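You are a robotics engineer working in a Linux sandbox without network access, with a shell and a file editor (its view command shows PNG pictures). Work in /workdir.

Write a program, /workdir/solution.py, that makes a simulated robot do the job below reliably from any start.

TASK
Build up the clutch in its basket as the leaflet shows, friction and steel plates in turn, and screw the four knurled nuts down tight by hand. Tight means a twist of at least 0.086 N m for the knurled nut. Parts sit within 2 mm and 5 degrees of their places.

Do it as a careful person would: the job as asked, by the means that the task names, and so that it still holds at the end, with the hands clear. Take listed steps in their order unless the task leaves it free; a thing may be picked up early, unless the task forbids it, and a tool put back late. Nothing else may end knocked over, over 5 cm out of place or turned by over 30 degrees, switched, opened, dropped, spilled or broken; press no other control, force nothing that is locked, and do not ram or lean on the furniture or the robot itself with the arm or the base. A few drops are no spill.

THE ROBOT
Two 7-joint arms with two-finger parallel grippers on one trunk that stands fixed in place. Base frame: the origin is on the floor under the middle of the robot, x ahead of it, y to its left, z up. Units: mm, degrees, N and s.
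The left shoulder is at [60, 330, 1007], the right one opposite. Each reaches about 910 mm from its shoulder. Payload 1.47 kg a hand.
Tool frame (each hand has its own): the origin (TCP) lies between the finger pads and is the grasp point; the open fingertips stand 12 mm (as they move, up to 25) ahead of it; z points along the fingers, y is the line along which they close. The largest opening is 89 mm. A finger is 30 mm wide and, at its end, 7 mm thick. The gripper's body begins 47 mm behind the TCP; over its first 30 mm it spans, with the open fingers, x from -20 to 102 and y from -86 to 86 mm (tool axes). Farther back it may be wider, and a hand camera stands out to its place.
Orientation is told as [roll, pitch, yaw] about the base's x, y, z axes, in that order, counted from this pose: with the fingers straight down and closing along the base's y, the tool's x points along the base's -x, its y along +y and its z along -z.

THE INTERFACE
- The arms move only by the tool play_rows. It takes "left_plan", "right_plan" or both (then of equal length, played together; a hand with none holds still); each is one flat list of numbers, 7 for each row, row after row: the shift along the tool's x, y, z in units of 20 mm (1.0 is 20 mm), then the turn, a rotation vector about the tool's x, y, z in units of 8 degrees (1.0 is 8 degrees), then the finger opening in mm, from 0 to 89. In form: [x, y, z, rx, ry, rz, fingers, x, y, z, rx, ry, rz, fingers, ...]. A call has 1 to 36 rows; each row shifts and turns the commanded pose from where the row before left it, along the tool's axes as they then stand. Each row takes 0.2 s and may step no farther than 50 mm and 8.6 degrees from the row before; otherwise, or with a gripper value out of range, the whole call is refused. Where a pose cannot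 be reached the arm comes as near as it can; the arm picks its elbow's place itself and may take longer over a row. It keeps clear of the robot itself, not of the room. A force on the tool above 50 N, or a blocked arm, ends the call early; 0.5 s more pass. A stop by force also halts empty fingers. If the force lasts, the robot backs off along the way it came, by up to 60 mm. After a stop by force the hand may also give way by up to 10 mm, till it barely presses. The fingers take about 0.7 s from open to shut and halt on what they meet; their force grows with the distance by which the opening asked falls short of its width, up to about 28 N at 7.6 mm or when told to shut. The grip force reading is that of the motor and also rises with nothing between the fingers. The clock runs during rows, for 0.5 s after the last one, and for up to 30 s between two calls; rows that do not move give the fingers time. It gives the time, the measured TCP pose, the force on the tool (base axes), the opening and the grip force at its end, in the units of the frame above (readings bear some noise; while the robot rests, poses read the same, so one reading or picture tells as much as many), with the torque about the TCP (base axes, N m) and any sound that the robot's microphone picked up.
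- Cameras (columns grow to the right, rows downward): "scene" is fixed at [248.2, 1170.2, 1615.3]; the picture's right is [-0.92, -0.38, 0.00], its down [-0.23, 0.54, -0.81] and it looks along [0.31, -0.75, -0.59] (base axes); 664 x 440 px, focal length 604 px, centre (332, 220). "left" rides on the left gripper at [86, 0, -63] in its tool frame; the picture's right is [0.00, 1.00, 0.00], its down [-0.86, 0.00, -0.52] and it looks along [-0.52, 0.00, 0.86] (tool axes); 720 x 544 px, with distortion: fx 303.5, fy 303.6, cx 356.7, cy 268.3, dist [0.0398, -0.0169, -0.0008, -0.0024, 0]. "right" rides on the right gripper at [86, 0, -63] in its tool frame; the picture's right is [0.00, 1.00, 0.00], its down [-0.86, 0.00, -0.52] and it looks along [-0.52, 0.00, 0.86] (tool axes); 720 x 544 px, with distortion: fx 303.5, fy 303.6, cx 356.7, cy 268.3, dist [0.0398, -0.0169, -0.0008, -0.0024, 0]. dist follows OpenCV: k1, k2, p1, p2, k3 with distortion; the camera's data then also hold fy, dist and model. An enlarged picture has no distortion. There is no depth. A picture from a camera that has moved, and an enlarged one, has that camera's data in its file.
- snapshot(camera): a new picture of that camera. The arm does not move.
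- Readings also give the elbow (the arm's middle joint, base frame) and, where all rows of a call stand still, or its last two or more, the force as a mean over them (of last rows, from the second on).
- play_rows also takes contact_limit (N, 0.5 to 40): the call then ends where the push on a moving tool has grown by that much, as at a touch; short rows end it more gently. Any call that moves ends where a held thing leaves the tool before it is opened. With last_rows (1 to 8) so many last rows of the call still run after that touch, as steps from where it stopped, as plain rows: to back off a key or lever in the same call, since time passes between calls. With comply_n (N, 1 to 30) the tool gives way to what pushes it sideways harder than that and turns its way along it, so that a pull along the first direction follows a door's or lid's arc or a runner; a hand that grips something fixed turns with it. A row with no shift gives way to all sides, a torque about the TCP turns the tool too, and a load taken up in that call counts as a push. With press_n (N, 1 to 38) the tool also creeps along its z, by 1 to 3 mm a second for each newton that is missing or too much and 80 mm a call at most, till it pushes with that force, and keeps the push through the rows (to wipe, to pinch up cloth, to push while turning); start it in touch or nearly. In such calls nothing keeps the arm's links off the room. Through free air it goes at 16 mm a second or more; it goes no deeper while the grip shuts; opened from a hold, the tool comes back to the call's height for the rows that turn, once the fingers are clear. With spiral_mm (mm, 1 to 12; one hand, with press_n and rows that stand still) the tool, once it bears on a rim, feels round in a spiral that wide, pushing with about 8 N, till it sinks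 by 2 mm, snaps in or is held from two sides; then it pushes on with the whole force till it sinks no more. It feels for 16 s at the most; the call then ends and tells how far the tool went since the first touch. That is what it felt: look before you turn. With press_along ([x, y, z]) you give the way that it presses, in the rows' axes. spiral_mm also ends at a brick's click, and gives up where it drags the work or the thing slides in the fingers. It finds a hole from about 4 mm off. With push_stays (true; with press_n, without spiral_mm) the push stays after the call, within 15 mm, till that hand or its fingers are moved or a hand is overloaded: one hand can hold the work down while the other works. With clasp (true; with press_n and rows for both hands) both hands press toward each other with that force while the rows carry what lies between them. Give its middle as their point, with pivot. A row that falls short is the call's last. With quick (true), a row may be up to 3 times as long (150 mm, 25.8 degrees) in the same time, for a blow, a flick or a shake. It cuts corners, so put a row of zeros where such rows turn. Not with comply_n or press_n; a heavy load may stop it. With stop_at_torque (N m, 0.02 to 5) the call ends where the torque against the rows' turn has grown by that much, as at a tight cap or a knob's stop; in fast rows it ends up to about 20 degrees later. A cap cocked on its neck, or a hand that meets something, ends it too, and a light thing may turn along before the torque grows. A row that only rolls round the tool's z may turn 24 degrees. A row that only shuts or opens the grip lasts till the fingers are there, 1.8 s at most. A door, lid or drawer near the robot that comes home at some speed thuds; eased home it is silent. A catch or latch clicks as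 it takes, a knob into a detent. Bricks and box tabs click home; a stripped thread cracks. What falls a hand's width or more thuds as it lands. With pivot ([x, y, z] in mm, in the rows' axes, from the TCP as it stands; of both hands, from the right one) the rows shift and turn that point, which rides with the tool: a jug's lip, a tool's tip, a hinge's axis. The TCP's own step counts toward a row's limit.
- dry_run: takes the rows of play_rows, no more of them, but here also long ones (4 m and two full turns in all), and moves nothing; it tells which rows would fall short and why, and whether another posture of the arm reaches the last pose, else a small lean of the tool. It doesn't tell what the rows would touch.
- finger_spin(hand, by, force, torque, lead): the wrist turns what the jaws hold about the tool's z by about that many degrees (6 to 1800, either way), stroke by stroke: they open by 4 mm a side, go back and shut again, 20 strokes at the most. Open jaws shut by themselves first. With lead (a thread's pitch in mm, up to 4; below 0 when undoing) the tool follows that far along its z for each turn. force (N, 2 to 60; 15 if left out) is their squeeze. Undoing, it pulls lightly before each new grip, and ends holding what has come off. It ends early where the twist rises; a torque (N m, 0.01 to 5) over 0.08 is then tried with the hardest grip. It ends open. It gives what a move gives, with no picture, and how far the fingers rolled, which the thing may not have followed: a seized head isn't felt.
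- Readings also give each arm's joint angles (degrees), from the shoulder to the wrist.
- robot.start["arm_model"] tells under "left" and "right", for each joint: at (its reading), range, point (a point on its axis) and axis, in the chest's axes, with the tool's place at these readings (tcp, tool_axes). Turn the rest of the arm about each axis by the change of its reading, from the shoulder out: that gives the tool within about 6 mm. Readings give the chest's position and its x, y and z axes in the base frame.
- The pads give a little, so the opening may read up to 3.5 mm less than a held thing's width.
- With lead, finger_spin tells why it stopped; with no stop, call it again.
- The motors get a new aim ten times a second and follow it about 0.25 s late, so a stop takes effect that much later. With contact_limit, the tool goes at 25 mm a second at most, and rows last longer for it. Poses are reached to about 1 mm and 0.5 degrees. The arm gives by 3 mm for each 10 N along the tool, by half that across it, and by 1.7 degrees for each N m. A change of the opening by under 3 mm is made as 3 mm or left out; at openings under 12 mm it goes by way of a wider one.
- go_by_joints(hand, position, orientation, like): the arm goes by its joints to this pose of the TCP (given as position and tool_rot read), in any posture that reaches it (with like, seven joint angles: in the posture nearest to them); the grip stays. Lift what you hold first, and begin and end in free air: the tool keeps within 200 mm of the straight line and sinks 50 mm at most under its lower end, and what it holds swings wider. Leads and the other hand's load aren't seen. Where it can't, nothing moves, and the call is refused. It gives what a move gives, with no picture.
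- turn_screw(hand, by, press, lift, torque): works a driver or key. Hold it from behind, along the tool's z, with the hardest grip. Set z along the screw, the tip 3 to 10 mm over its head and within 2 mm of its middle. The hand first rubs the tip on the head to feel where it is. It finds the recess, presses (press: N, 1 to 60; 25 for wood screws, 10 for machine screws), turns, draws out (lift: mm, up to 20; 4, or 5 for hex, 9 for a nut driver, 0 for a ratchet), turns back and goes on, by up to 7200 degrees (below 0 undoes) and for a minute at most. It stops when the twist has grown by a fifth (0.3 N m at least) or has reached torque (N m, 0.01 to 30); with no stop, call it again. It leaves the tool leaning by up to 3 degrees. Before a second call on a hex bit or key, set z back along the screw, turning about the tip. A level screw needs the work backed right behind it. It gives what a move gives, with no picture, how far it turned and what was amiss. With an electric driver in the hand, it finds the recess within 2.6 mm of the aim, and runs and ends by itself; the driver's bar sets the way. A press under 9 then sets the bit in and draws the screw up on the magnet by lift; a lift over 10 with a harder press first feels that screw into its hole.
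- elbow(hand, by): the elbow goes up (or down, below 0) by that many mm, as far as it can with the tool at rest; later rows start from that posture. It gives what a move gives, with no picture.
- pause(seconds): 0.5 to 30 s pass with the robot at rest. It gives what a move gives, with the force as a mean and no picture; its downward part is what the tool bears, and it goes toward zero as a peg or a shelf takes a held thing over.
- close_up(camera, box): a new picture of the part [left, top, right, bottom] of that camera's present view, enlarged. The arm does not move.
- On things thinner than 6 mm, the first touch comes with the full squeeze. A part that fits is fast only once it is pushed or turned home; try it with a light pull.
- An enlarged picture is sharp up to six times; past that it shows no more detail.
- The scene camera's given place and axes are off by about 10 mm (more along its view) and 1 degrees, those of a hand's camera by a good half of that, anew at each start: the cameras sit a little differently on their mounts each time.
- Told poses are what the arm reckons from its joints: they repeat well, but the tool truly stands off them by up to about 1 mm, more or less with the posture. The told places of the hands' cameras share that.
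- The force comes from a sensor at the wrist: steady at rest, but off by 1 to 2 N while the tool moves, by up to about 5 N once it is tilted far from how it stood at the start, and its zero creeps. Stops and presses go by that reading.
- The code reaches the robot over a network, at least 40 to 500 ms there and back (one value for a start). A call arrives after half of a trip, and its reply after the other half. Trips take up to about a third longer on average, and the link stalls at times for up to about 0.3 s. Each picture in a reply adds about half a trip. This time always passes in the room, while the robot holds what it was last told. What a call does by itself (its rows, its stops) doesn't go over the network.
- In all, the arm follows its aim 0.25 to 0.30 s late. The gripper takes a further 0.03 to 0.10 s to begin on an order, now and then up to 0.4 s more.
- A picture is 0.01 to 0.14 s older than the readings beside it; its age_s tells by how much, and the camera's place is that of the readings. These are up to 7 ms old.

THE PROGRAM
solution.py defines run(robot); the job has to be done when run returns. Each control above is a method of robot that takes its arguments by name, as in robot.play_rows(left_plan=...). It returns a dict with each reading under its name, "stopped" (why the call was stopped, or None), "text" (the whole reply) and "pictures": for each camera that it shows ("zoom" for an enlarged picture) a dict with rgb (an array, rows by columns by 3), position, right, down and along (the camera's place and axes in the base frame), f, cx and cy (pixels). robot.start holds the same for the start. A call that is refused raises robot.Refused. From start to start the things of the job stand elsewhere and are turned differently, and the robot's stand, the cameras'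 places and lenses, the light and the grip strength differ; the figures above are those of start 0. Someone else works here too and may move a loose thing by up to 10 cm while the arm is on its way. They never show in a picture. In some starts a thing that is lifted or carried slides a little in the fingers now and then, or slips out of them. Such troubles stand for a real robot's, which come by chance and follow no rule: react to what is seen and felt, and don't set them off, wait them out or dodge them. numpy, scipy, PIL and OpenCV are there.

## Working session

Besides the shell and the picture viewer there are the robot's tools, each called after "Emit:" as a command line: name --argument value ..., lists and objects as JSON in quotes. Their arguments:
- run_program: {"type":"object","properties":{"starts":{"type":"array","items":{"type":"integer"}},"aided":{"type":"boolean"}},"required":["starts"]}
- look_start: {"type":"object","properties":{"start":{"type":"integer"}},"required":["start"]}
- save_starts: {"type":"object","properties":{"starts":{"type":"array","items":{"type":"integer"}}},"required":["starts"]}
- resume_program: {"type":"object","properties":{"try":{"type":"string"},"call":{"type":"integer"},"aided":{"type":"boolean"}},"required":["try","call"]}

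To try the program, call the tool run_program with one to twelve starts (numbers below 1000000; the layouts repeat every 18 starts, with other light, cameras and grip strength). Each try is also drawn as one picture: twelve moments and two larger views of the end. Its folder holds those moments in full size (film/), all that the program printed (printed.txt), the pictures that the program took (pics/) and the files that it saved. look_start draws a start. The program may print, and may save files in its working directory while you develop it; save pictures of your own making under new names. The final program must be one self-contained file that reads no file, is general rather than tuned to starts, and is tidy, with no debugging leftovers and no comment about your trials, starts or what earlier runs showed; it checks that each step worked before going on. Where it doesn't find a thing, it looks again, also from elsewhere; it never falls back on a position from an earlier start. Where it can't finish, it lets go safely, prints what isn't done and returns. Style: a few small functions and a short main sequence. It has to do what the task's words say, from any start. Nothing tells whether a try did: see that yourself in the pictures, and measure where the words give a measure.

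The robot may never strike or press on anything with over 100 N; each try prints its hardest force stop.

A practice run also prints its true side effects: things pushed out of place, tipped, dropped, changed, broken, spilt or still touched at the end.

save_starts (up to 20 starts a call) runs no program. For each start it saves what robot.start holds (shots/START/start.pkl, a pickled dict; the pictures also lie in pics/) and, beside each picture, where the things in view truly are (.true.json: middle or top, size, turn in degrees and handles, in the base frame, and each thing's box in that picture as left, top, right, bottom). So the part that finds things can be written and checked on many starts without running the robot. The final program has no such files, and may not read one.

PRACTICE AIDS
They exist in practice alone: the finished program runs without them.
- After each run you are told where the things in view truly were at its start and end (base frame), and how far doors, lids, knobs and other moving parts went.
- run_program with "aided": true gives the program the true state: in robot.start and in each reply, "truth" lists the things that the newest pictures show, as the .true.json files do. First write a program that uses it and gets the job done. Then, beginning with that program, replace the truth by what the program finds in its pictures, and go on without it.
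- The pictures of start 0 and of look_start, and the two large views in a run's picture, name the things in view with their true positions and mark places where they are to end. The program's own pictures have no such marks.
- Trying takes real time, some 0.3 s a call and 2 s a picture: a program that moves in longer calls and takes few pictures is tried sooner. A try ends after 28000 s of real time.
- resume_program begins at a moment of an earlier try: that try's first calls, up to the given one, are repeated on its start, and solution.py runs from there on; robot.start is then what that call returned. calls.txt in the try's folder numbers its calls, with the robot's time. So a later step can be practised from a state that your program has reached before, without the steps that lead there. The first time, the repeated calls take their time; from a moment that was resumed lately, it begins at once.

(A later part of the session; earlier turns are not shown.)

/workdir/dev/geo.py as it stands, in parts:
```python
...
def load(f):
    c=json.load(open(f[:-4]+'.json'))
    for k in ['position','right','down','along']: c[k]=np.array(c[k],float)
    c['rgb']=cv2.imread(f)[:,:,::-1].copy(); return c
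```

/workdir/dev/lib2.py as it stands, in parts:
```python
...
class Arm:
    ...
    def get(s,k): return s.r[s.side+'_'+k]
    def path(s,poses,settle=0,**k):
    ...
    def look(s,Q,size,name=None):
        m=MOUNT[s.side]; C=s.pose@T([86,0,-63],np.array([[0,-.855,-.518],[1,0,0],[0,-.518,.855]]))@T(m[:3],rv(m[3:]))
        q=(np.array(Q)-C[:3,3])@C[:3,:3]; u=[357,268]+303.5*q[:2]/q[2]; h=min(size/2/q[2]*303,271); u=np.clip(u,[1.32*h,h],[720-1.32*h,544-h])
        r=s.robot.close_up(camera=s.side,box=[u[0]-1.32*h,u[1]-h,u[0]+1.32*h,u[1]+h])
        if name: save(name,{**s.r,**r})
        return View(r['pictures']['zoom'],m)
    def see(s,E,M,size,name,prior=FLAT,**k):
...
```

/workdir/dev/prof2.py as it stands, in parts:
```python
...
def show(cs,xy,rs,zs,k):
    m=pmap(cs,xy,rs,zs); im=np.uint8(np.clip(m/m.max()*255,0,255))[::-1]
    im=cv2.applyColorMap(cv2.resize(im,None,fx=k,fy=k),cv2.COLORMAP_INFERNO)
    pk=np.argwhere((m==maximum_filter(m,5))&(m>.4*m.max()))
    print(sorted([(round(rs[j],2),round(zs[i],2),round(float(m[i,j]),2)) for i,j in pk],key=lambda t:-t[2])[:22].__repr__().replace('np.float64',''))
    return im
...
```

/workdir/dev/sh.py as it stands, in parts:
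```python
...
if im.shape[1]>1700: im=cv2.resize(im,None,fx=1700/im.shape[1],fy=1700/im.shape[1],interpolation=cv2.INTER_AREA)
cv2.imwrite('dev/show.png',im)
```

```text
bk1 [785.  160.3 880.1] err [0.04 0.31 0.06] [-0.07 -0.07  0.  ] F [0.0, 0.3, 0.3] [-0.03, 0.01, 0.0] w 88.8 0.1 J [ 14  54  -5  55  14  60 -40] 93.6

start 5: the program ran to its end; ended at 71 s after 61 calls; force stops 0; side effects: none; picture: runs/022_start5/film.png
truly, at the start (base frame, mm): clutch hub middle [615.0, 223.0, 769.0], turned -70.0 degrees; friction plate middle [618.0, 362.0, 751.0], turned -68.0 degrees; steel plate middle [635.0, -87.0, 750.0], turned -83.0 degrees; friction plate middle [618.0, 502.0, 751.0], turned -68.0 degrees; steel plate middle [635.0, -227.0, 750.0], turned -69.0 degrees; friction plate middle [762.0, 362.0, 751.0], turned -68.0 degrees; steel plate middle [779.0, -87.0, 750.0], turned -55.0 degrees; friction plate middle [762.0, 502.0, 751.0], turned -68.0 degrees; pressure plate middle [779.0, -227.0, 760.0], turned -80.0 degrees; clutch lifter middle [617.0, 70.0, 755.0], turned -95.0 degrees; clutch spring middle [614.0, 30.0, 770.0], turned -95.0 degrees; clutch spring middle [665.0, 106.0, 770.0], turned -95.0 degrees; clutch spring middle [661.0, 66.0, 770.0], turned -95.0 degrees; clutch spring middle [658.0, 26.0, 770.0], turned -95.0 degrees; knurled nut middle [577.0, 114.0, 765.0], turned 175.0 degrees; knurled nut middle [574.0, 74.0, 765.0], turned 175.0 degrees
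truly, at the end (base frame, mm): clutch hub middle [615.0, 223.0, 769.0], turned -70.0 degrees; friction plate middle [618.0, 362.0, 751.0], turned -68.0 degrees; steel plate middle [635.0, -87.0, 750.0], turned -83.0 degrees; friction plate middle [618.0, 502.0, 751.0], turned -68.0 degrees; steel plate middle [635.0, -227.0, 750.0], turned -69.0 degrees; friction plate middle [762.0, 362.0, 751.0], turned -68.0 degrees; steel plate middle [779.0, -87.0, 750.0], turned -55.0 degrees; friction plate middle [762.0, 502.0, 751.0], turned -68.0 degrees; pressure plate middle [779.0, -227.0, 760.0], turned -80.0 degrees; clutch lifter middle [617.0, 70.0, 755.0], turned -95.0 degrees; clutch spring middle [614.0, 30.0, 770.0], turned -95.0 degrees; clutch spring middle [665.0, 106.0, 770.0], turned -95.0 degrees; clutch spring middle [661.0, 66.0, 770.0], turned -95.0 degrees; clutch spring middle [658.0, 26.0, 770.0], turned -95.0 degrees; knurled nut middle [577.0, 114.0, 765.0], turned 175.0 degrees; knurled nut middle [574.0, 74.0, 765.0], turned 175.0 degrees
J [ 36  61 -41  46  35  67   3] 31.2
s0 [632.7 420.2 986.8] err [-0.28  0.19 -0.14] [-0.19  0.2  -0.15] F [-0.1, 0.1, 0.0] [0.0, -0.03, 0.0] w 88.7 0.1 J [ 15  11 -26 106  10  50 -16] 38.1
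cl0 [617.9 362.5 950.1] err [-0.13  0.49  0.08] [-0.19  0.2  -0.15] F [-0.1, 0.2, 0.1] [-0.01, -0.03, 0.0] w 88.7 0.0 J [ 19   9 -24 115   7  43  -8] 40.0
cl1 [617.4 402.7 869.7] err [-0.65  0.69 -0.29] [ 0.1   0.   -0.07] F [-0.1, 0.1, 0.2] [0.01, -0.03, 0.0] w 88.7 0.1 J [ 16  17 -25 119  17  32 -20] 41.9
cl2 [617.7 362.1 820.2] err [-0.26  0.12  0.18] [-0.   -0.28 -0.05] F [0.0, 0.2, 0.2] [-0.01, -0.01, 0.0] w 88.7 0.0 J [  2  23  -9 116  27  34 -72] 44.4
cl3 [618.  332.6 879.9] err [-0.01  0.65 -0.13] [-0.07 -0.07  0.2 ] F [0.0, 0.0, -0.2] [0.01, 0.0, -0.01] w 88.7 0.1 J [ 13  22 -15 103   7  55 -50] 46.1
cl4 [617.4 362.4 819.7] err [-0.57  0.39 -0.33] [0.  0.2 0.1] F [0.0, -0.1, -0.2] [0.02, 0.0, 0.01] w 88.7 0.0 J [ 18  29 -23 106  15  48 -13] 48.6
cl5 [618.2 392.2 880.2] err [0.23 0.21 0.17] [-0.  -0.   0.1] F [-0.1, 0.0, -0.1] [0.0, -0.02, -0.01] w 88.7 0.1 J [ 22  26 -33 102  16  57  28] 51.2
cl6 [618.5 362.4 819.9] err [ 0.49  0.35 -0.09] [-0.14  0.14  0.1 ] F [-0.2, 0.0, -0.1] [0.02, -0.04, 0.0] w 88.7 0.0 J [ 36  27 -38 120   6  27  43] 53.1
cl7 [617.9 332.4 820.4] err [-0.13  0.42  0.41] [ 0.19 -0.1  -0.14] F [0.0, 0.2, 0.1] [-0.02, -0.01, -0.01] w 88.7 0.1 J [ 14  20 -13 125  13  18 -10] 55.6
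s1 [632.7 130.3 986.8] err [-0.34  0.32 -0.18] [ 0.1  -0.3   0.13] F [-0.1, 0.2, 0.1] [-0.02, -0.01, -0.01] w 88.7 0.1 J [ 33  16 -14  99  -2  52  22] 58.3
board0 [616.9  70.  909.6] err [-0.12  0.02 -0.41] [ 0.1  -0.    0.03] F [-0.1, 0.2, 0.1] [-0.01, -0.02, -0.01] w 88.7 0.1 J [ 40  22 -15 103  -2  42  28] 60.4
board1 [616.6  70.6 860.3] err [-0.36  0.62  0.31] [0.21 0.05 0.26] F [-0.1, 0.2, 0.1] [-0.01, -0.03, 0.0] w 88.7 0.0 J [ 35  25 -10 107   1  34  13] 62.1
hub0 [614.6 223.4 909.9] err [-0.35  0.42 -0.1 ] [-0.1   0.2  -0.03] F [0.0, 0.0, 0.0] [0.02, -0.02, 0.0] w 88.7 0.2 J [ 27  13 -16 116   1  37  11] 64.4
hub1 [615.  223.  880.2] err [-0.01  0.03  0.2 ] [0.14 0.02 0.03] F [0.0, 0.2, 0.1] [-0.01, -0.01, 0.0] w 88.7 0.1 J [ 15  16  -6 116  15  36 -40] 66.7
bk0 [785.1 160.8 929.8] err [ 0.17  0.82 -0.22] [-0.02 -0.1   0.  ] F [-0.1, 0.2, 0.0] [-0.01, -0.04, -0.01] w 88.7 0.0 J [ 19  50 -12  55  10  61  -4] 69.0
bk1 [785.2 161.  880.4] err [0.23 1.03 0.37] [ 0.  -0.   0.1] F [-0.1, 0.2, 0.1] [-0.01, -0.03, -0.01] w 88.7 0.1 J [ 12  54  -1  54  11  60 -38] 71.2

start 6: the program ran to its end; ended at 72 s after 61 calls; force stops 0; side effects: none; picture: runs/022_start6/film.png
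truly, at the start (base frame, mm): clutch hub middle [615.0, 223.0, 769.0], turned -70.0 degrees; friction plate middle [618.0, 362.0, 751.0], turned -68.0 degrees; steel plate middle [619.0, -49.0, 750.0], turned -86.0 degrees; friction plate middle [618.0, 502.0, 751.0], turned -68.0 degrees; steel plate middle [613.0, -188.0, 750.0], turned -72.0 degrees; friction plate middle [762.0, 362.0, 751.0], turned -68.0 degrees; steel plate middle [763.0, -56.0, 750.0], turned -58.0 degrees; friction plate middle [762.0, 502.0, 751.0], turned -68.0 degrees; pressure plate middle [756.0, -196.0, 760.0], turned -83.0 degrees; clutch lifter middle [615.0, 88.0, 755.0], turned -90.0 degrees; clutch spring middle [615.0, 48.0, 770.0], turned -90.0 degrees; clutch spring middle [659.0, 128.0, 770.0], turned -90.0 degrees; clutch spring middle [659.0, 88.0, 770.0], turned -90.0 degrees; clutch spring middle [659.0, 48.0, 770.0], turned -90.0 degrees; knurled nut middle [571.0, 128.0, 765.0], turned 180.0 degrees; knurled nut middle [571.0, 88.0, 765.0], turned 180.0 degrees
truly, at the end (base frame, mm): clutch hub middle [615.0, 223.0, 769.0], turned -70.0 degrees; friction plate middle [618.0, 362.0, 751.0], turned -68.0 degrees; steel plate middle [619.0, -49.0, 750.0], turned -86.0 degrees; friction plate middle [618.0, 502.0, 751.0], turned -68.0 degrees; steel plate middle [613.0, -188.0, 750.0], turned -72.0 degrees; friction plate middle [762.0, 362.0, 751.0], turned -68.0 degrees; steel plate middle [763.0, -56.0, 750.0], turned -58.0 degrees; friction plate middle [762.0, 502.0, 751.0], turned -68.0 degrees; pressure plate middle [756.0, -196.0, 760.0], turned -83.0 degrees; clutch lifter middle [615.0, 88.0, 755.0], turned -90.0 degrees; clutch spring middle [615.0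, 48.0, 770.0], turned -90.0 degrees; clutch spring middle [659.0, 128.0, 770.0], turned -90.0 degrees; clutch spring middle [659.0, 88.0, 770.0], turned -90.0 degrees; clutch spring middle [659.0, 48.0, 770.0], turned -90.0 degrees; knurled nut middle [571.0, 128.0, 765.0], turned 180.0 degrees; knurled nut middle [571.0, 88.0, 765.0], turned 180.0 degrees
, -0.1] [0.06, -0.02, 0.03] w 88.8 0.1 J [ 34  56 -26  49  19  63  11] 31.8
s0 [632.6 420.1 987.3] err [-0.41  0.11  0.3 ] [0.1  0.3  0.03] F [0.2, -0.1, 0.0] [0.01, 0.02, 0.01] w 88.8 0.0 J [ 16  11 -27 106  10  50 -16] 38.1
cl0 [617.7 361.8 950.1] err [-0.28 -0.19  0.15] [0.09 0.3  0.03] F [0.1, 0.1, 0.0] [-0.01, 0.02, 0.0] w 88.8 0.1 J [ 20   9 -25 115   7  43  -8] 40.0
cl1 [617.6 402.6 870.6] err [-0.38  0.6   0.57] [ 0.09  0.3  -0.07] F [0.1, 0.0, 0.0] [0.0, 0.03, 0.01] w 88.8 0.0 J [ 17  17 -26 119  17  32 -20] 42.0
cl2 [617.5 362.6 820.6] err [-0.53  0.61  0.62] [0.14 0.14 0.3 ] F [0.1, 0.0, 0.0] [0.0, 0.01, 0.01] w 88.8 0.1 J [  3  23 -10 116  27  35 -72] 44.6
cl3 [617.9 332.2 880.1] err [-0.12  0.18  0.12] [ 0.07 -0.21 -0.  ] F [0.2, 0.1, 0.1] [-0.01, 0.03, 0.01] w 88.8 0.1 J [ 14  22 -16 104   7  55 -50] 46.4
cl4 [617.5 362.5 819.5] err [-0.54  0.51 -0.48] [-0.1  0.1 -0. ] F [0.0, 0.2, 0.0] [-0.04, 0.0, 0.01] w 88.8 0.1 J [ 18  29 -24 106  16  48 -14] 48.9
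cl5 [617.9 392.2 880.1] err [-0.12  0.19  0.12] [ 0.07 -0.21  0.2 ] F [0.3, 0.2, 0.0] [-0.04, 0.04, 0.0] w 88.8 0.1 J [ 23  26 -34 102  17  57  28] 51.5
cl6 [617.2 362.1 820. ] err [-0.8   0.11 -0.02] [-0.   0.   0.2] F [0.2, 0.0, 0.1] [0.0, 0.04, 0.01] w 88.8 0.0 J [ 37  27 -39 120   7  26  43] 53.5
cl7 [617.9 332.3 820.2] err [-0.09  0.28  0.17] [-0.09 -0.1  -0.13] F [0.2, -0.1, 0.0] [0.0, 0.04, 0.01] w 88.8 0.0 J [ 14  20 -14 125  14  18 -10] 56.0
s1 [633.  130.3 986.7] err [-0.01  0.28 -0.32] [0.  0.2 0.1] F [0.0, 0.0, 0.0] [0.0, 0.01, 0.01] w 88.8 0.0 J [ 34  16 -14  98  -2  52  21] 58.8
board0 [615.1  88.4 910. ] err [ 0.07  0.38 -0.05] [0.  0.2 0.1] F [0.1, 0.1, 0.0] [-0.01, 0.02, 0.01] w 88.8 0.1 J [ 39  21 -16 105  -1  42  26] 60.9
board1 [614.3  88.5 859.5] err [-0.67  0.48 -0.53] [0.16 0.27 0.03] F [0.2, 0.1, 0.0] [-0.01, 0.04, 0.0] w 88.8 0.1 J [ 34  24 -11 109   2  33  10] 62.7
hub0 [614.6 223.5 910.2] err [-0.43  0.46  0.18] [ 0.  -0.1 -0.1] F [0.2, 0.1, -0.1] [-0.01, 0.02, 0.0] w 88.8 0.1 J [ 28  13 -17 117   1  36  11] 64.8
hub1 [614.8 223.4 879.8] err [-0.2   0.35 -0.19] [-0.19 -0.1   0.18] F [0.0, 0.1, 0.0] [-0.01, 0.01, 0.01] w 88.8 0.1 J [ 16  16  -7 117  16  36 -40] 67.2
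bk0 [784.6 160.4 929.9] err [-0.42  0.37 -0.06] [ 0.07 -0.11  0.13] F [0.2, 0.2, 0.0] [-0.03, 0.04, -0.01] w 88.8 0.0 J [ 20  50 -14  55  12  61  -5] 69.6
bk1 [785.  160.4 880.1] err [-0.05  0.39  0.13] [ 0.14  0.   -0.07] F [0.3, 0.1, 0.0] [-0.02, 0.04, 0.0] w 88.8 0.0 J [ 13  54  -4  54  13  60 -39] 71.8

start 7: the program ran to its end; ended at 69 s after 61 calls; force stops 0; side effects: none; picture: runs/022_start7/film.png
truly, at the start (base frame, mm): clutch hub middle [615.0, 223.0, 769.0], turned -70.0 degrees; friction plate middle [618.0, 362.0, 751.0], turned -67.0 degrees; steel plate middle [630.0, -59.0, 750.0], turned -84.0 degrees; friction plate middle [618.0, 502.0, 751.0], turned -67.0 degrees; steel plate middle [628.0, -199.0, 750.0], turned -70.0 degrees; friction plate middle [762.0, 362.0, 751.0], turned -67.0 degrees; steel plate middle [774.0, -61.0, 750.0], turned -56.0 degrees; friction plate middle [762.0, 502.0, 751.0], turned -67.0 degrees; pressure plate middle [772.0, -201.0, 760.0], turned -81.0 degrees; clutch lifter middle [589.0, 78.0, 755.0], turned -92.0 degrees; clutch spring middle [588.0, 38.0, 770.0], turned -92.0 degrees; clutch spring middle [635.0, 116.0, 770.0], turned -92.0 degrees; clutch spring middle [633.0, 76.0, 770.0], turned -92.0 degrees; clutch spring middle [632.0, 36.0, 770.0], turned -92.0 degrees; knurled nut middle [547.0, 119.0, 765.0], turned 178.0 degrees; knurled nut middle [545.0, 79.0, 765.0], turned 178.0 degrees
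truly, at the end (base frame, mm): clutch hub middle [615.0, 223.0, 769.0], turned -70.0 degrees; friction plate middle [618.0, 362.0, 751.0], turned -67.0 degrees; steel plate middle [630.0, -59.0, 750.0], turned -84.0 degrees; friction plate middle [618.0, 502.0, 751.0], turned -67.0 degrees; steel plate middle [628.0, -199.0, 750.0], turned -70.0 degrees; friction plate middle [762.0, 362.0, 751.0], turned -67.0 degrees; steel plate middle [774.0, -61.0, 750.0], turned -56.0 degrees; friction plate middle [762.0, 502.0, 751.0], turned -67.0 degrees; pressure plate middle [772.0, -201.0, 760.0], turned -81.0 degrees; clutch lifter middle [589.0, 78.0, 755.0], turned -92.0 degrees; clutch spring middle [588.0, 38.0, 770.0], turned -92.0 degrees; clutch spring middle [635.0, 116.0, 770.0], turned -92.0 degrees; clutch spring middle [633.0, 76.0, 770.0], turned -92.0 degrees; clutch spring middle [632.0, 36.0, 770.0], turned -92.0 degrees; knurled nut middle [547.0, 119.0, 765.0], turned 178.0 degrees; knurled nut middle [545.0, 79.0, 765.0], turned 178.0 degrees
 [ 33  61 -29  42  23  67   9] 30.8
s0 [633.1 419.6 986.8] err [ 0.08 -0.38 -0.17] [-0.   0.1  0. ] F [0.0, -0.2, 0.2] [0.03, 0.01, 0.01] w 88.7 0.0 J [ 16  11 -27 106  10  50 -16] 36.9
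cl0 [618.1 362.  950. ] err [ 0.13  0.02 -0.02] [-0.   0.1  0. ] F [-0.4, -0.5, 0.2] [0.09, -0.05, 0.02] w 88.7 0.1 J [ 20   9 -25 115   7  42  -8] 38.7
cl1 [617.5 402.2 870. ] err [-0.49  0.22  0.01] [-0.   0.1  0. ] F [-0.4, -0.5, 0.2] [0.06, -0.05, 0.02] w 88.7 0.0 J [ 17  17 -26 119  17  32 -20] 40.6
cl2 [618.1 362.  819.7] err [ 0.09  0.02 -0.34] [ 0.21  0.07 -0.08] F [0.1, -0.3, 0.1] [0.05, 0.02, 0.02] w 88.7 0.0 J [  3  23 -10 116  27  35 -72] 43.1
cl3 [617.9 332.  880.6] err [-0.1  -0.02  0.56] [-0.21  0.07 -0.  ] F [-0.2, -0.4, 0.2] [0.06, -0.03, -0.01] w 88.7 0.1 J [ 14  22 -16 103   8  56 -50] 44.8
cl4 [617.9 362.  820.5] err [-0.12  0.01  0.46] [-0.1  0.2 -0. ] F [0.0, 0.1, 0.1] [-0.01, 0.0, -0.01] w 88.7 0.1 J [ 18  29 -24 106  16  49 -14] 47.2
cl5 [617.5 392.1 880.1] err [-0.51  0.09  0.06] [-0.14 -0.14  0.2 ] F [-0.2, -0.3, -0.2] [0.05, -0.04, -0.02] w 88.7 0.0 J [ 23  26 -34 102  17  57  28] 49.7
cl6 [617.5 362.4 819.8] err [-0.48  0.4  -0.18] [ 0. -0. -0.] F [-0.1, -0.1, -0.1] [0.03, -0.01, 0.0] w 88.7 0.1 J [ 37  27 -39 120   7  26  43] 51.6
cl7 [617.3 332.  820.7] err [-0.69  0.05  0.71] [ 0.28 -0.2  -0.01] F [0.2, -0.2, -0.3] [0.03, 0.03, 0.02] w 88.7 0.0 J [ 15  20 -14 125  13  18 -10] 54.1
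s1 [632.7 129.9 987.4] err [-0.32 -0.14  0.43] [-0.   0.2  0.3] F [-0.1, -0.6, 0.0] [0.07, -0.01, 0.02] w 88.7 0.0 J [ 34  16 -15  98  -1  52  21] 56.8
board0 [588.6  78.4 909.6] err [-0.45  0.36 -0.37] [-0.   0.2  0.3] F [-0.4, -0.6, 0.0] [0.08, -0.06, 0.01] w 88.7 0.1 J [ 42  17 -16 110  -3  40  30] 58.8
board1 [588.8  78.4 859.6] err [-0.2   0.35 -0.35] [0.21 0.05 0.05] F [0.1, -0.1, 0.2] [0.02, 0.02, 0.0] w 88.7 0.0 J [ 37  21 -12 114   1  31  13] 60.5
hub0 [615.  223.  910.6] err [ 0.02 -0.03  0.61] [-0.  -0.1 -0.1] F [0.2, -0.4, 0.0] [0.06, 0.02, 0.02] w 88.7 0.2 J [ 29  13 -18 117   1  37  11] 62.5
hub1 [614.6 223.  880.1] err [-0.44 -0.01  0.11] [-0.08  0.05  0.08] F [-0.2, -0.7, -0.3] [0.09, -0.04, 0.02] w 88.7 0.1 J [ 16  16  -8 116  16  36 -40] 64.8
bk0 [784.3 160.3 930. ] err [-0.66  0.26 -0.  ] [-0.11 -0.07  0.07] F [-0.3, -0.5, 0.0] [0.07, -0.05, 0.03] w 88.7 0.1 J [ 20  50 -13  56  11  61  -4] 67.1
bk1 [784.3 159.9 879.4] err [-0.7  -0.12 -0.61] [-0.21  0.06  0.15] F [-0.1, -0.8, 0.2] [0.13, -0.02, 0.02] w 88.7 0.1 J [ 12  54  -2  55  12  59 -39] 69.2

start 8: the program ran to its end; ended at 72 s after 61 calls; force stops 0; side effects: none; picture: runs/022_start8/film.png
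truly, at the start (base frame, mm): clutch hub middle [607.0, 218.0, 769.0], turned -72.0 degrees; friction plate middle [618.0, 362.0, 751.0], turned -68.0 degrees; steel plate middle [676.0, -61.0, 750.0], turned -101.0 degrees; friction plate middle [618.0, 502.0, 751.0], turned -68.0 degrees; steel plate middle [632.0, -194.0, 750.0], turned -87.0 degrees; friction plate middle [762.0, 362.0, 751.0], turned -68.0 degrees; steel plate middle [813.0, -106.0, 750.0], turned -73.0 degrees; friction plate middle [762.0, 502.0, 751.0], turned -68.0 degrees; pressure plate middle [769.0, -239.0, 760.0], turned -98.0 degrees; clutch lifter middle [620.0, 75.0, 755.0], turned -91.0 degrees; clutch spring middle [619.0, 35.0, 770.0], turned -91.0 degrees; clutch spring middle [665.0, 114.0, 770.0], turned -91.0 degrees; clutch spring middle [664.0, 74.0, 770.0], turned -91.0 degrees; clutch spring middle [663.0, 34.0, 770.0], turned -91.0 degrees; knurled nut middle [577.0, 116.0, 765.0], turned 179.0 degrees; knurled nut middle [576.0, 76.0, 765.0], turned 179.0 degrees
truly, at the end (base frame, mm): clutch hub middle [607.0, 218.0, 769.0], turned -72.0 degrees; friction plate middle [618.0, 362.0, 751.0], turned -68.0 degrees; steel plate middle [676.0, -61.0, 750.0], turned -101.0 degrees; friction plate middle [618.0, 502.0, 751.0], turned -68.0 degrees; steel plate middle [632.0, -194.0, 750.0], turned -87.0 degrees; friction plate middle [762.0, 362.0, 751.0], turned -68.0 degrees; steel plate middle [813.0, -106.0, 750.0], turned -73.0 degrees; friction plate middle [762.0, 502.0, 751.0], turned -68.0 degrees; clutch lifter middle [620.0, 75.0, 755.0], turned -91.0 degrees; clutch spring middle [619.0, 35.0, 770.0], turned -91.0 degrees; clutch spring middle [665.0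, 114.0, 770.0], turned -91.0 degrees; clutch spring middle [664.0, 74.0, 770.0], turned -91.0 degrees; clutch spring middle [663.0, 34.0, 770.0], turned -91.0 degrees; knurled nut middle [577.0, 116.0, 765.0], turned 179.0 degrees; knurled nut middle [576.0, 76.0, 765.0], turned 179.0 degrees; knurled nut middle [575.0, 36.0, 765.0], turned 179.0 degrees
41  21  37  77   4] 30.9
s0 [633.1 420.1 986.8] err [ 0.14  0.12 -0.16] [ 0.1  -0.1   0.03] F [-0.1, 0.5, -0.2] [-0.07, -0.02, -0.02] w 89.0 0.0 J [ 34  14 -48 106  17  51 -21] 38.1
cl0 [617.4 362.2 949.5] err [-0.6   0.22 -0.54] [ 0.09 -0.1   0.03] F [0.0, 0.5, -0.2] [-0.08, -0.01, -0.02] w 89.0 0.0 J [ 40  11 -46 115  13  43 -13] 40.0
cl1 [616.9 402.1 869.3] err [-1.12  0.11 -0.72] [0.09 0.   0.03] F [0.0, 0.5, -0.1] [-0.07, -0.01, -0.03] w 89.0 0.0 J [ 31  20 -40 119  26  33 -26] 42.0
cl2 [617.1 362.  819.5] err [-0.88 -0.05 -0.54] [0.14 0.14 0.2 ] F [0.6, 0.1, 0.0] [-0.01, 0.08, -0.01] w 89.0 0.0 J [ 17  25 -24 115  36  38 -78] 44.5
cl3 [617.4 332.1 879.9] err [-0.64  0.1  -0.05] [-0.07  0.07  0.3 ] F [0.2, 0.2, 0.1] [-0.03, 0.01, 0.0] w 89.0 0.0 J [ 27  25 -31 103  15  56 -55] 46.3
cl4 [617.8 362.  819.4] err [-0.17  0.02 -0.55] [ 0.1 -0.1 -0.1] F [0.1, 0.2, 0.2] [-0.03, 0.0, 0.01] w 89.0 0.1 J [ 30  33 -38 105  26  50 -20] 48.8
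cl5 [617.3 392.1 880. ] err [-0.68  0.14  0.04] [ 0.21  0.07 -0.  ] F [-0.1, 0.2, 0.1] [-0.03, -0.01, 0.0] w 89.0 0.1 J [ 36  32 -50 101  28  60  21] 51.4
cl6 [617.3 362.3 819.4] err [-0.72  0.28 -0.62] [-0.21  0.08  0.06] F [-0.5, 0.7, -0.2] [-0.09, -0.08, -0.04] w 89.0 0.0 J [ 50  34 -52 119  26  29  29] 53.3
cl7 [617.6 331.8 820.3] err [-0.43 -0.24  0.28] [0.  0.  0.1] F [0.2, 0.8, -0.2] [-0.11, 0.02, -0.03] w 89.0 0.1 J [ 30  23 -29 124  28  20 -21] 55.9
s1 [632.5 129.6 987.2] err [-0.45 -0.35  0.21] [ 0.1  -0.1   0.12] F [-0.1, 0.7, -0.2] [-0.09, -0.02, -0.03] w 89.0 0.1 J [ 54  19 -38  98   8  52  15] 58.6
board0 [619.6  75.3 909.8] err [-0.44  0.25 -0.22] [ 0.1  -0.1   0.12] F [0.1, 0.5, 0.0] [-0.07, 0.01, -0.01] w 89.0 0.1 J [ 56  26 -34 103  11  43  19] 60.9
board1 [619.1  75.4 859.7] err [-0.89  0.35 -0.31] [-0.   0.   0.2] F [0.3, 0.5, 0.0] [-0.08, 0.01, -0.01] w 89.0 0.0 J [ 52  28 -29 106  17  35   2] 62.7
hub0 [607.  217.8 909.8] err [-0.04 -0.2  -0.18] [ 0.  0. -0.] F [0.0, 0.5, -0.1] [-0.07, -0.02, -0.01] w 89.0 0.1 J [ 49  14 -38 118   9  37   6] 64.9
hub1 [606.5 217.9 880.1] err [-0.49 -0.12  0.05] [-0.04 -0.22  0.33] F [0.5, 0.4, -0.2] [-0.06, 0.06, -0.02] w 89.0 0.0 J [ 34  16 -26 118  23  36 -45] 67.2
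bk0 [784.7 159.9 929.6] err [-0.29 -0.1  -0.43] [-0.07  0.12 -0.03] F [0.1, 0.6, -0.2] [-0.08, 0.0, -0.01] w 89.0 0.2 J [ 27  52 -28  54  25  63 -10] 69.6
bk1 [784.2 159.6 880. ] err [-0.82 -0.38 -0.03] [ 0.07 -0.07  0.23] F [0.6, 0.3, 0.1] [-0.05, 0.07, -0.02] w 89.0 0.1 J [ 20  55 -18  54  26  61 -44] 71.8

start 9: the program ran to its end; ended at 82 s after 61 calls; force stops 0; side effects: none; picture: runs/022_start9/film.png
truly, at the start (base frame, mm): clutch hub middle [615.0, 223.0, 769.0], turned -70.0 degrees; friction plate middle [611.0, 368.0, 751.0], turned -70.0 degrees; steel plate middle [637.0, -58.0, 750.0], turned -95.0 degrees; friction plate middle [617.0, 508.0, 751.0], turned -70.0 degrees; steel plate middle [608.0, -195.0, 750.0], turned -81.0 degrees; friction plate middle [755.0, 362.0, 751.0], turned -70.0 degrees; steel plate middle [778.0, -87.0, 750.0], turned -67.0 degrees; friction plate middle [761.0, 502.0, 751.0], turned -70.0 degrees; pressure plate middle [749.0, -224.0, 760.0], turned -92.0 degrees; clutch lifter middle [615.0, 88.0, 755.0], turned -90.0 degrees; clutch spring middle [615.0, 48.0, 770.0], turned -90.0 degrees; clutch spring middle [659.0, 128.0, 770.0], turned -90.0 degrees; clutch spring middle [659.0, 88.0, 770.0], turned -90.0 degrees; clutch spring middle [659.0, 48.0, 770.0], turned -90.0 degrees; knurled nut middle [571.0, 128.0, 765.0], turned 180.0 degrees; knurled nut middle [571.0, 88.0, 765.0], turned 180.0 degrees
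truly, at the end (base frame, mm): clutch hub middle [615.0, 223.0, 769.0], turned -70.0 degrees; friction plate middle [611.0, 368.0, 751.0], turned -70.0 degrees; steel plate middle [637.0, -58.0, 750.0], turned -95.0 degrees; friction plate middle [617.0, 508.0, 751.0], turned -70.0 degrees; steel plate middle [608.0, -195.0, 750.0], turned -81.0 degrees; friction plate middle [755.0, 362.0, 751.0], turned -70.0 degrees; steel plate middle [778.0, -87.0, 750.0], turned -67.0 degrees; friction plate middle [761.0, 502.0, 751.0], turned -70.0 degrees; pressure plate middle [749.0, -224.0, 760.0], turned -92.0 degrees; clutch lifter middle [615.0, 88.0, 755.0], turned -90.0 degrees; clutch spring middle [615.0, 48.0, 770.0], turned -90.0 degrees; clutch spring middle [659.0, 128.0, 770.0], turned -90.0 degrees; clutch spring middle [659.0, 88.0, 770.0], turned -90.0 degrees; clutch spring middle [659.0, 48.0, 770.0], turned -90.0 degrees; knurled nut middle [571.0, 128.0, 765.0], turned 180.0 degrees; knurled nut middle [571.0, 88.0, 765.0], turned 180.0 degrees
J [ 36  61 -40  45  33  67   4] 35.5
s0 [633.1 419.8 986.6] err [ 0.07 -0.16 -0.39] [0.1  0.1  0.03] F [0.5, -0.2, -0.2] [0.03, 0.06, 0.01] w 88.8 0.1 J [ 16  11 -27 106  10  50 -16] 43.0
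cl0 [610.6 368.1 949.8] err [-0.35  0.14 -0.21] [0.1  0.1  0.03] F [0.6, 0.3, 0.0] [-0.05, 0.08, -0.02] w 88.8 0.1 J [ 20   7 -25 116   6  42  -9] 45.3
cl1 [611.  408.2 869.6] err [ 0.03  0.24 -0.39] [0.1  0.2  0.03] F [0.5, 0.2, -0.3] [-0.03, 0.06, -0.01] w 88.8 0.0 J [ 17  16 -26 120  17  31 -21] 47.6
cl2 [610.9 368.3 819.9] err [-0.09  0.33 -0.13] [0.28 0.   0.25] F [0.8, -0.1, -0.4] [0.0, 0.12, -0.02] w 88.8 0.1 J [  3  22 -10 117  27  34 -73] 50.5
cl3 [610.5 337.9 879.9] err [-0.47 -0.1  -0.14] [-0.07 -0.21  0.1 ] F [-0.1, 0.3, -0.2] [-0.05, -0.02, 0.0] w 88.8 0.0 J [ 14  21 -16 106   7  54 -50] 52.5
cl4 [610.6 368.1 819.7] err [-0.41  0.14 -0.34] [-0.1  0.2 -0. ] F [0.0, 0.3, 0.2] [-0.05, -0.01, 0.01] w 88.8 0.1 J [ 18  28 -24 107  15  48 -14] 55.4
cl5 [610.3 398.2 880.4] err [-0.72  0.24  0.36] [ 0.   -0.14  0.2 ] F [-0.3, 0.4, -0.5] [-0.07, -0.06, 0.0] w 88.8 0.0 J [ 22  25 -34 104  16  56  27] 58.2
cl6 [610.7 368.6 819.8] err [-0.3   0.65 -0.18] [-0.    0.14  0.13] F [0.1, 0.0, 0.0] [0.0, 0.01, 0.0] w 88.8 0.0 J [ 37  26 -39 122   6  26  43] 60.5
cl7 [610.3 338.1 820.6] err [-0.68  0.11  0.62] [-0.  -0.1  0.1] F [1.0, -0.1, -0.2] [0.01, 0.13, -0.01] w 88.8 0.1 J [ 13  19 -13 126  13  17 -11] 63.4
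s1 [632.7 130.3 987.1] err [-0.3   0.31  0.12] [ 0.09 -0.    0.32] F [0.6, -0.1, -0.3] [0.02, 0.07, 0.0] w 88.8 0.1 J [ 33  16 -14  98  -2  52  22] 66.5
board0 [614.5  88.1 909.6] err [-0.51  0.11 -0.4 ] [ 0.09 -0.    0.22] F [0.6, 0.1, -0.1] [-0.02, 0.07, 0.0] w 88.8 0.0 J [ 39  20 -15 105  -2  41  27] 69.1
board1 [614.8  88.4 859.7] err [-0.15  0.41 -0.28] [-0.21 -0.06 -0.05] F [0.5, -0.1, -0.2] [0.02, 0.07, 0.0] w 88.8 0.1 J [ 34  24 -10 109   2  32  10] 71.2
hub0 [614.2 222.8 909.9] err [-0.82 -0.22 -0.06] [ 0.09 -0.   -0.18] F [0.6, -0.1, -0.3] [0.01, 0.07, 0.0] w 88.8 0.0 J [ 28  12 -16 117   1  37  11] 73.7
hub1 [614.5 223.2 880.1] err [-0.47  0.17  0.08] [-0.12 -0.16 -0.1 ] F [0.6, -0.2, -0.5] [0.02, 0.06, -0.01] w 88.8 0.1 J [ 15  16  -6 116  16  36 -40] 76.4
bk0 [785.1 159.9 929.9] err [ 0.09 -0.11 -0.07] [-0.18  0.05  0.15] F [1.0, -0.1, -0.6] [0.0, 0.13, 0.0] w 88.8 0.0 J [ 20  50 -14  55  12  61  -5] 79.0
bk1 [784.7 160.5 879.9] err [-0.34  0.51 -0.08] [-0.14 -0.   -0.03] F [0.5, -0.1, -0.4] [0.0, 0.05, -0.01] w 88.8 0.0 J [ 13  54  -3  55  13  60 -39] 81.5

start 10: the program ran to its end; ended at 85 s after 61 calls; force stops 0; side effects: none; picture: runs/022_start10/film.png
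truly, at the start (base frame, mm): clutch hub middle [634.0, 212.0, 769.0], turned -75.0 degrees; friction plate middle [622.0, 365.0, 751.0], turned -64.0 degrees; steel plate middle [639.0, -55.0, 750.0], turned -95.0 degrees; friction plate middle [613.0, 505.0, 751.0], turned -64.0 degrees; steel plate middle [610.0, -192.0, 750.0], turned -81.0 degrees; friction plate middle [765.0, 374.0, 751.0], turned -64.0 degrees; steel plate middle [780.0, -85.0, 750.0], turned -67.0 degrees; friction plate middle [757.0, 513.0, 751.0], turned -64.0 degrees; pressure plate middle [751.0, -222.0, 760.0], turned -92.0 degrees; clutch lifter middle [625.0, 77.0, 755.0], turned -90.0 degrees; clutch spring middle [625.0, 37.0, 770.0], turned -90.0 degrees; clutch spring middle [669.0, 117.0, 770.0], turned -90.0 degrees; clutch spring middle [669.0, 77.0, 770.0], turned -90.0 degrees; clutch spring middle [669.0, 37.0, 770.0], turned -90.0 degrees; knurled nut middle [581.0, 117.0, 765.0], turned 180.0 degrees; knurled nut middle [581.0, 77.0, 765.0], turned 180.0 degrees
truly, at the end (base frame, mm): clutch hub middle [634.0, 212.0, 769.0], turned -75.0 degrees; friction plate middle [622.0, 365.0, 751.0], turned -64.0 degrees; steel plate middle [639.0, -55.0, 750.0], turned -95.0 degrees; friction plate middle [613.0, 505.0, 751.0], turned -64.0 degrees; steel plate middle [610.0, -192.0, 750.0], turned -81.0 degrees; friction plate middle [765.0, 374.0, 751.0], turned -64.0 degrees; steel plate middle [780.0, -85.0, 750.0], turned -67.0 degrees; friction plate middle [757.0, 513.0, 751.0], turned -64.0 degrees; pressure plate middle [751.0, -222.0, 760.0], turned -92.0 degrees; clutch lifter middle [625.0, 77.0, 755.0], turned -90.0 degrees; clutch spring middle [625.0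, 37.0, 770.0], turned -90.0 degrees; clutch spring middle [669.0, 117.0, 770.0], turned -90.0 degrees; clutch spring middle [669.0, 77.0, 770.0], turned -90.0 degrees; clutch spring middle [669.0, 37.0, 770.0], turned -90.0 degrees; knurled nut middle [581.0, 117.0, 765.0], turned 180.0 degrees; knurled nut middle [581.0, 77.0, 765.0], turned 180.0 degrees
5  62 -39  44  33  68   4] 36.5
s0 [632.5 420.5 987. ] err [-0.52  0.52  0.03] [ 0.1   0.   -0.07] F [-0.2, -0.3, 0.2] [0.06, -0.03, 0.01] w 88.8 0.1 J [ 15  11 -27 106  10  50 -16] 44.1
cl0 [621.9 365.7 949.9] err [-0.12  0.72 -0.06] [ 0.1   0.   -0.07] F [0.0, -0.1, -0.1] [0.0, 0.0, 0.0] w 88.8 0.0 J [ 19   9 -24 114   7  42  -9] 46.7
cl1 [621.  405.8 870.6] err [-1.01  0.82  0.56] [ 0.1   0.   -0.07] F [-0.2, -0.2, -0.3] [0.02, -0.04, 0.0] w 88.8 0.0 J [ 16  18 -25 118  18  32 -21] 49.1
cl2 [622.1 365.6 820.1] err [0.11 0.57 0.14] [0.14 0.   0.02] F [-0.3, 0.0, 0.3] [0.01, -0.05, 0.02] w 88.8 0.0 J [  2  24  -9 114  27  35 -72] 52.1
cl3 [621.6 335.7 879.7] err [-0.44  0.7  -0.28] [-0.07 -0.07  0.2 ] F [0.4, -0.1, 0.2] [0.01, 0.05, 0.0] w 88.8 0.1 J [ 13  23 -16 102   7  56 -50] 54.3
cl4 [621.3 365.7 820. ] err [-0.67  0.72  0.02] [ 0.   0.1 -0.1] F [0.0, -0.5, 0.3] [0.08, -0.01, 0.0] w 88.8 0.1 J [ 16  30 -22 105  14  48 -13] 57.2
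cl5 [621.8 395.4 880.1] err [-0.18  0.44  0.12] [-0.07 -0.21 -0.1 ] F [-0.2, -0.4, -0.1] [0.05, -0.02, 0.0] w 88.8 0.0 J [ 22  27 -33 101  17  57  27] 60.2
cl6 [621.5 365.6 820.3] err [-0.52  0.59  0.26] [0.06 0.34 0.19] F [-0.6, -0.3, 0.0] [0.04, -0.07, -0.01] w 88.8 0.1 J [ 36  28 -38 119   7  27  42] 62.6
cl7 [621.9 335.4 820. ] err [-0.12  0.37 -0.04] [0.09 0.1  0.03] F [-0.2, -0.3, -0.3] [0.04, -0.05, 0.01] w 88.8 0.1 J [ 13  21 -13 124  13  18 -10] 65.6
s1 [632.3 130.2 987. ] err [-0.69  0.18  0.04] [-0.1  -0.    0.07] F [-0.4, -0.4, 0.0] [0.06, -0.06, 0.01] w 88.8 0.0 J [ 33  16 -14  99  -2  52  21] 68.8
board0 [624.9  77.8 909.8] err [-0.15  0.77 -0.18] [-0.1  -0.    0.07] F [0.0, -0.1, -0.2] [0.03, -0.01, 0.01] w 88.8 0.0 J [ 39  23 -15 102  -1  42  26] 71.6
board1 [625.   77.5 860. ] err [0.01 0.47 0.04] [ 0.1  -0.02  0.23] F [-0.2, 0.0, 0.2] [0.0, -0.03, 0.0] w 88.8 0.0 J [ 34  26 -10 106   2  34  11] 73.7
hub0 [633.7 212.5 910. ] err [-0.33  0.51 -0.04] [ 0.09 -0.2   0.02] F [-0.3, 0.0, 0.3] [-0.01, -0.02, -0.01] w 88.8 0.0 J [ 28  16 -16 112   2  38  11] 76.3
hub1 [633.6 212.7 880.4] err [-0.4   0.7   0.39] [ 0.08 -0.06  0.13] F [-0.2, -0.3, 0.1] [0.03, -0.04, 0.01] w 88.8 0.1 J [ 14  19  -5 112  14  37 -38] 79.1
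bk0 [784.3 160.8 929.8] err [-0.66  0.78 -0.2 ] [-0.09  0.03  0.17] F [0.0, -0.1, -0.2] [0.02, 0.0, 0.0] w 88.8 0.1 J [ 19  49 -11  56  10  61  -4] 81.9
bk1 [785.  160.2 880. ] err [ 0.    0.2  -0.01] [-0.21  0.06  0.15] F [0.1, -0.4, 0.2] [0.06, 0.01, 0.0] w 88.8 0.1 J [ 11  54   0  54  10  60 -38] 84.5

start 11: the program ran to its end; ended at 86 s after 61 calls; force stops 0; side effects: none; picture: runs/022_start11/film.png
truly, at the start (base frame, mm): clutch hub middle [617.0, 225.0, 769.0], turned -79.0 degrees; friction plate middle [611.0, 372.0, 751.0], turned -66.0 degrees; steel plate middle [655.0, -66.0, 750.0], turned -95.0 degrees; friction plate middle [607.0, 512.0, 751.0], turned -66.0 degrees; steel plate middle [625.0, -203.0, 750.0], turned -81.0 degrees; friction plate middle [754.0, 375.0, 751.0], turned -66.0 degrees; steel plate middle [796.0, -96.0, 750.0], turned -67.0 degrees; friction plate middle [751.0, 515.0, 751.0], turned -66.0 degrees; pressure plate middle [766.0, -233.0, 760.0], turned -92.0 degrees; clutch lifter middle [634.0, 75.0, 755.0], turned -91.0 degrees; clutch spring middle [634.0, 35.0, 770.0], turned -91.0 degrees; clutch spring middle [679.0, 114.0, 770.0], turned -91.0 degrees; clutch spring middle [678.0, 74.0, 770.0], turned -91.0 degrees; clutch spring middle [678.0, 34.0, 770.0], turned -91.0 degrees; knurled nut middle [591.0, 116.0, 765.0], turned 179.0 degrees; knurled nut middle [590.0, 76.0, 765.0], turned 179.0 degrees
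truly, at the end (base frame, mm): clutch hub middle [617.0, 225.0, 769.0], turned -79.0 degrees; friction plate middle [611.0, 372.0, 751.0], turned -66.0 degrees; steel plate middle [655.0, -66.0, 750.0], turned -95.0 degrees; friction plate middle [607.0, 512.0, 751.0], turned -66.0 degrees; steel plate middle [625.0, -203.0, 750.0], turned -81.0 degrees; friction plate middle [754.0, 375.0, 751.0], turned -66.0 degrees; steel plate middle [796.0, -96.0, 750.0], turned -67.0 degrees; friction plate middle [751.0, 515.0, 751.0], turned -66.0 degrees; pressure plate middle [766.0, -233.0, 760.0], turned -92.0 degrees; clutch lifter middle [634.0, 75.0, 755.0], turned -91.0 degrees; clutch spring middle [634.0, 35.0, 770.0], turned -91.0 degrees; clutch spring middle [679.0, 114.0, 770.0], turned -91.0 degrees; clutch spring middle [678.0, 74.0, 770.0], turned -91.0 degrees; clutch spring middle [678.0, 34.0, 770.0], turned -91.0 degrees; knurled nut middle [591.0, 116.0, 765.0], turned 179.0 degrees; knurled nut middle [590.0, 76.0, 765.0], turned 179.0 degrees
0] 36.4
s0 [632.7 420.7 987.2] err [-0.27  0.66  0.23] [ 0.1  -0.2  -0.07] F [-0.3, -0.1, 0.0] [0.0, -0.04, 0.01] w 88.9 0.1 J [ 16  11 -27 106  10  49 -16] 43.3
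cl0 [610.2 372.4 949.7] err [-0.79  0.36 -0.32] [ 0.1  -0.2  -0.07] F [-0.1, 0.4, 0.4] [-0.06, 0.0, -0.01] w 88.9 0.1 J [ 20   7 -25 117   7  42  -9] 46.0
cl1 [611.3 412.  869.6] err [ 0.3  -0.04 -0.4 ] [ 0.1   0.1  -0.07] F [-0.2, 0.6, 0.1] [-0.08, -0.03, -0.01] w 88.9 0.0 J [ 17  16 -26 120  18  31 -22] 48.4
cl2 [610.9 371.8 820.1] err [-0.09 -0.15  0.06] [ 0.01  0.14 -0.03] F [0.2, 0.1, 0.3] [-0.02, 0.03, -0.01] w 88.9 0.0 J [  3  22 -11 117  28  35 -74] 51.4
cl3 [611.4 342.2 880. ] err [ 0.43  0.21 -0.05] [ 0.07  0.21 -0.1 ] F [0.1, 0.0, 0.1] [0.0, 0.01, 0.01] w 88.9 0.0 J [ 14  21 -17 105   7  55 -51] 53.6
cl4 [610.9 372.  819.8] err [-0.11  0.05 -0.25] [-0.1  0.2 -0.1] F [0.0, 0.2, -0.4] [-0.04, 0.01, 0.01] w 88.9 0.0 J [ 18  28 -24 107  15  48 -15] 56.6
cl5 [611.3 401.9 879.5] err [ 0.34 -0.12 -0.54] [-0.14 -0.14 -0.  ] F [-0.1, 0.0, -0.1] [-0.02, -0.02, 0.0] w 88.9 0.0 J [ 22  25 -34 104  17  56  26] 59.8
cl6 [610.6 372.3 820. ] err [-0.41  0.36  0.01] [-0.07  0.07 -0.1 ] F [-0.4, 0.5, 0.0] [-0.06, -0.04, 0.0] w 88.9 0.0 J [ 37  26 -39 122   7  25  42] 62.3
cl7 [611.  341.9 819.8] err [ 0.02 -0.08 -0.19] [-0.   0.1 -0.1] F [-0.3, 0.4, 0.0] [-0.06, -0.02, -0.01] w 88.9 0.1 J [ 13  19 -14 126  14  18 -12] 65.4
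s1 [632.7 130.  987. ] err [-0.3   0.02  0.02] [ 0.09  0.1  -0.08] F [-0.2, 0.3, -0.2] [-0.05, -0.03, -0.01] w 88.9 0.1 J [ 33  16 -14  98  -2  52  21] 68.7
board0 [633.7  74.7 909.5] err [-0.25 -0.28 -0.51] [ 0.09  0.1  -0.08] F [-0.3, 0.4, 0.2] [-0.06, -0.02, -0.02] w 88.9 0.0 J [ 38  25 -15  99  -1  44  26] 71.6
board1 [633.   75.1 859.8] err [-0.99  0.11 -0.21] [-0.19  0.04  0.05] F [-0.2, 0.4, 0.1] [-0.06, 0.0, -0.01] w 88.9 0.1 J [ 33  28 -10 104   2  35  10] 73.8
hub0 [616.1 225.1 909.7] err [-0.92  0.11 -0.29] [-0.   0.2 -0.2] F [-0.3, 0.5, 0.1] [-0.08, -0.02, -0.02] w 88.9 0.1 J [ 27  13 -16 116   1  37  11] 76.4
hub1 [616.7 224.4 880.1] err [-0.29 -0.6   0.14] [ 0.2   0.09 -0.17] F [-0.2, 0.4, 0.1] [-0.05, -0.04, -0.01] w 88.9 0.1 J [ 15  16  -6 116  15  36 -40] 79.3
bk0 [785.2 160.4 929.6] err [ 0.22  0.43 -0.39] [-0.09  0.03 -0.03] F [-0.2, 0.5, -0.3] [-0.08, -0.03, -0.02] w 88.9 0.0 J [ 20  50 -13  55  12  61  -5] 82.2
bk1 [785.1 160.3 879.5] err [ 0.08  0.35 -0.5 ] [-0.22 -0.21 -0.1 ] F [-0.3, 0.4, 0.0] [-0.08, -0.04, 0.01] w 88.9 0.1 J [ 12  54  -3  55  12  59 -39] 84.8
```

```bash
cd /workdir; ls -la --time-style=full-iso runs | tail -14
```

```text
drwxr-xr-x  4 agent agent 4096 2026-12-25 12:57:33.451998056 +0000 020_start0
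drwxr-xr-x  4 agent agent 4096 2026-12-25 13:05:23.908017899 +0000 021_start0
drwxr-xr-x  4 agent agent 4096 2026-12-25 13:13:58.972039623 +0000 022_start0
drwxr-xr-x  4 agent agent 4096 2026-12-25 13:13:58.164039589 +0000 022_start1
drwxr-xr-x  4 agent agent 4096 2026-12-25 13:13:16.608037836 +0000 022_start10
drwxr-xr-x  4 agent agent 4096 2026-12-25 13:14:18.928040465 +0000 022_start11
drwxr-xr-x  4 agent agent 4096 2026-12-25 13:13:51.601725657 +0000 022_start2
drwxr-xr-x  4 agent agent 4096 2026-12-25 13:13:12.344037657 +0000 022_start3
drwxr-xr-x  4 agent agent 4096 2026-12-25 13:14:27.332040819 +0000 022_start4
drwxr-xr-x  4 agent agent 4096 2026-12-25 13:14:08.840040040 +0000 022_start5
drwxr-xr-x  4 agent agent 4096 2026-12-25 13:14:11.196040139 +0000 022_start6
drwxr-xr-x  4 agent agent 4096 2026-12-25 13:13:12.720037672 +0000 022_start7
drwxr-xr-x  4 agent agent 4096 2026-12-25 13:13:45.496039055 +0000 022_start8
drwxr-xr-x  4 agent agent 4096 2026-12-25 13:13:22.284038076 +0000 022_start9
```

```bash
cd /workdir; cat > dev/sh2.py <<'EOF'
import sys,cv2,numpy as np,os,pickle
cols=int(sys.argv[1]); ims=[]
for n in sys.argv[2:]:
    if not n.startswith('dev'): n='runs/'+n
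    if os.path.exists(f'{n}.png'): a=cv2.imread(f'{n}.png')
    elif os.path.exists(f'{n}.jpg'): a=cv2.imread(f'{n}.jpg')
    elif n.endswith(('.png','.jpg')): a=cv2.imread(n)
    else:
        r=pickle.load(open(f'{n}.pkl','rb')); p=r['pictures']; a=(p.get('zoom') or list(p.values())[0])['rgb'][:,:,::-1]
    im=np.zeros((546,720,3),np.uint8); a=a[:546,:720]; im[:a.shape[0],:a.shape[1]]=a
    cv2.putText(im,n[5:],(5,20),0,.7,(0,0,255),2); ims.append(im)
while len(ims)%cols: ims.append(ims[0]*0)
im=np.vstack([np.hstack(ims[i:i+cols]) for i in range(0,len(ims),cols)])
if im.shape[1]>1700: im=cv2.resize(im,None,fx=1700/im.shape[1],fy=1700/im.shape[1],interpolation=cv2.INTER_AREA)
cv2.imwrite('dev/show.png',im)
EOF
python3 dev/sh2.py 4 022_start{1,4,7}/{sr,s1,s0,board0}
```

```text
(no output)
```

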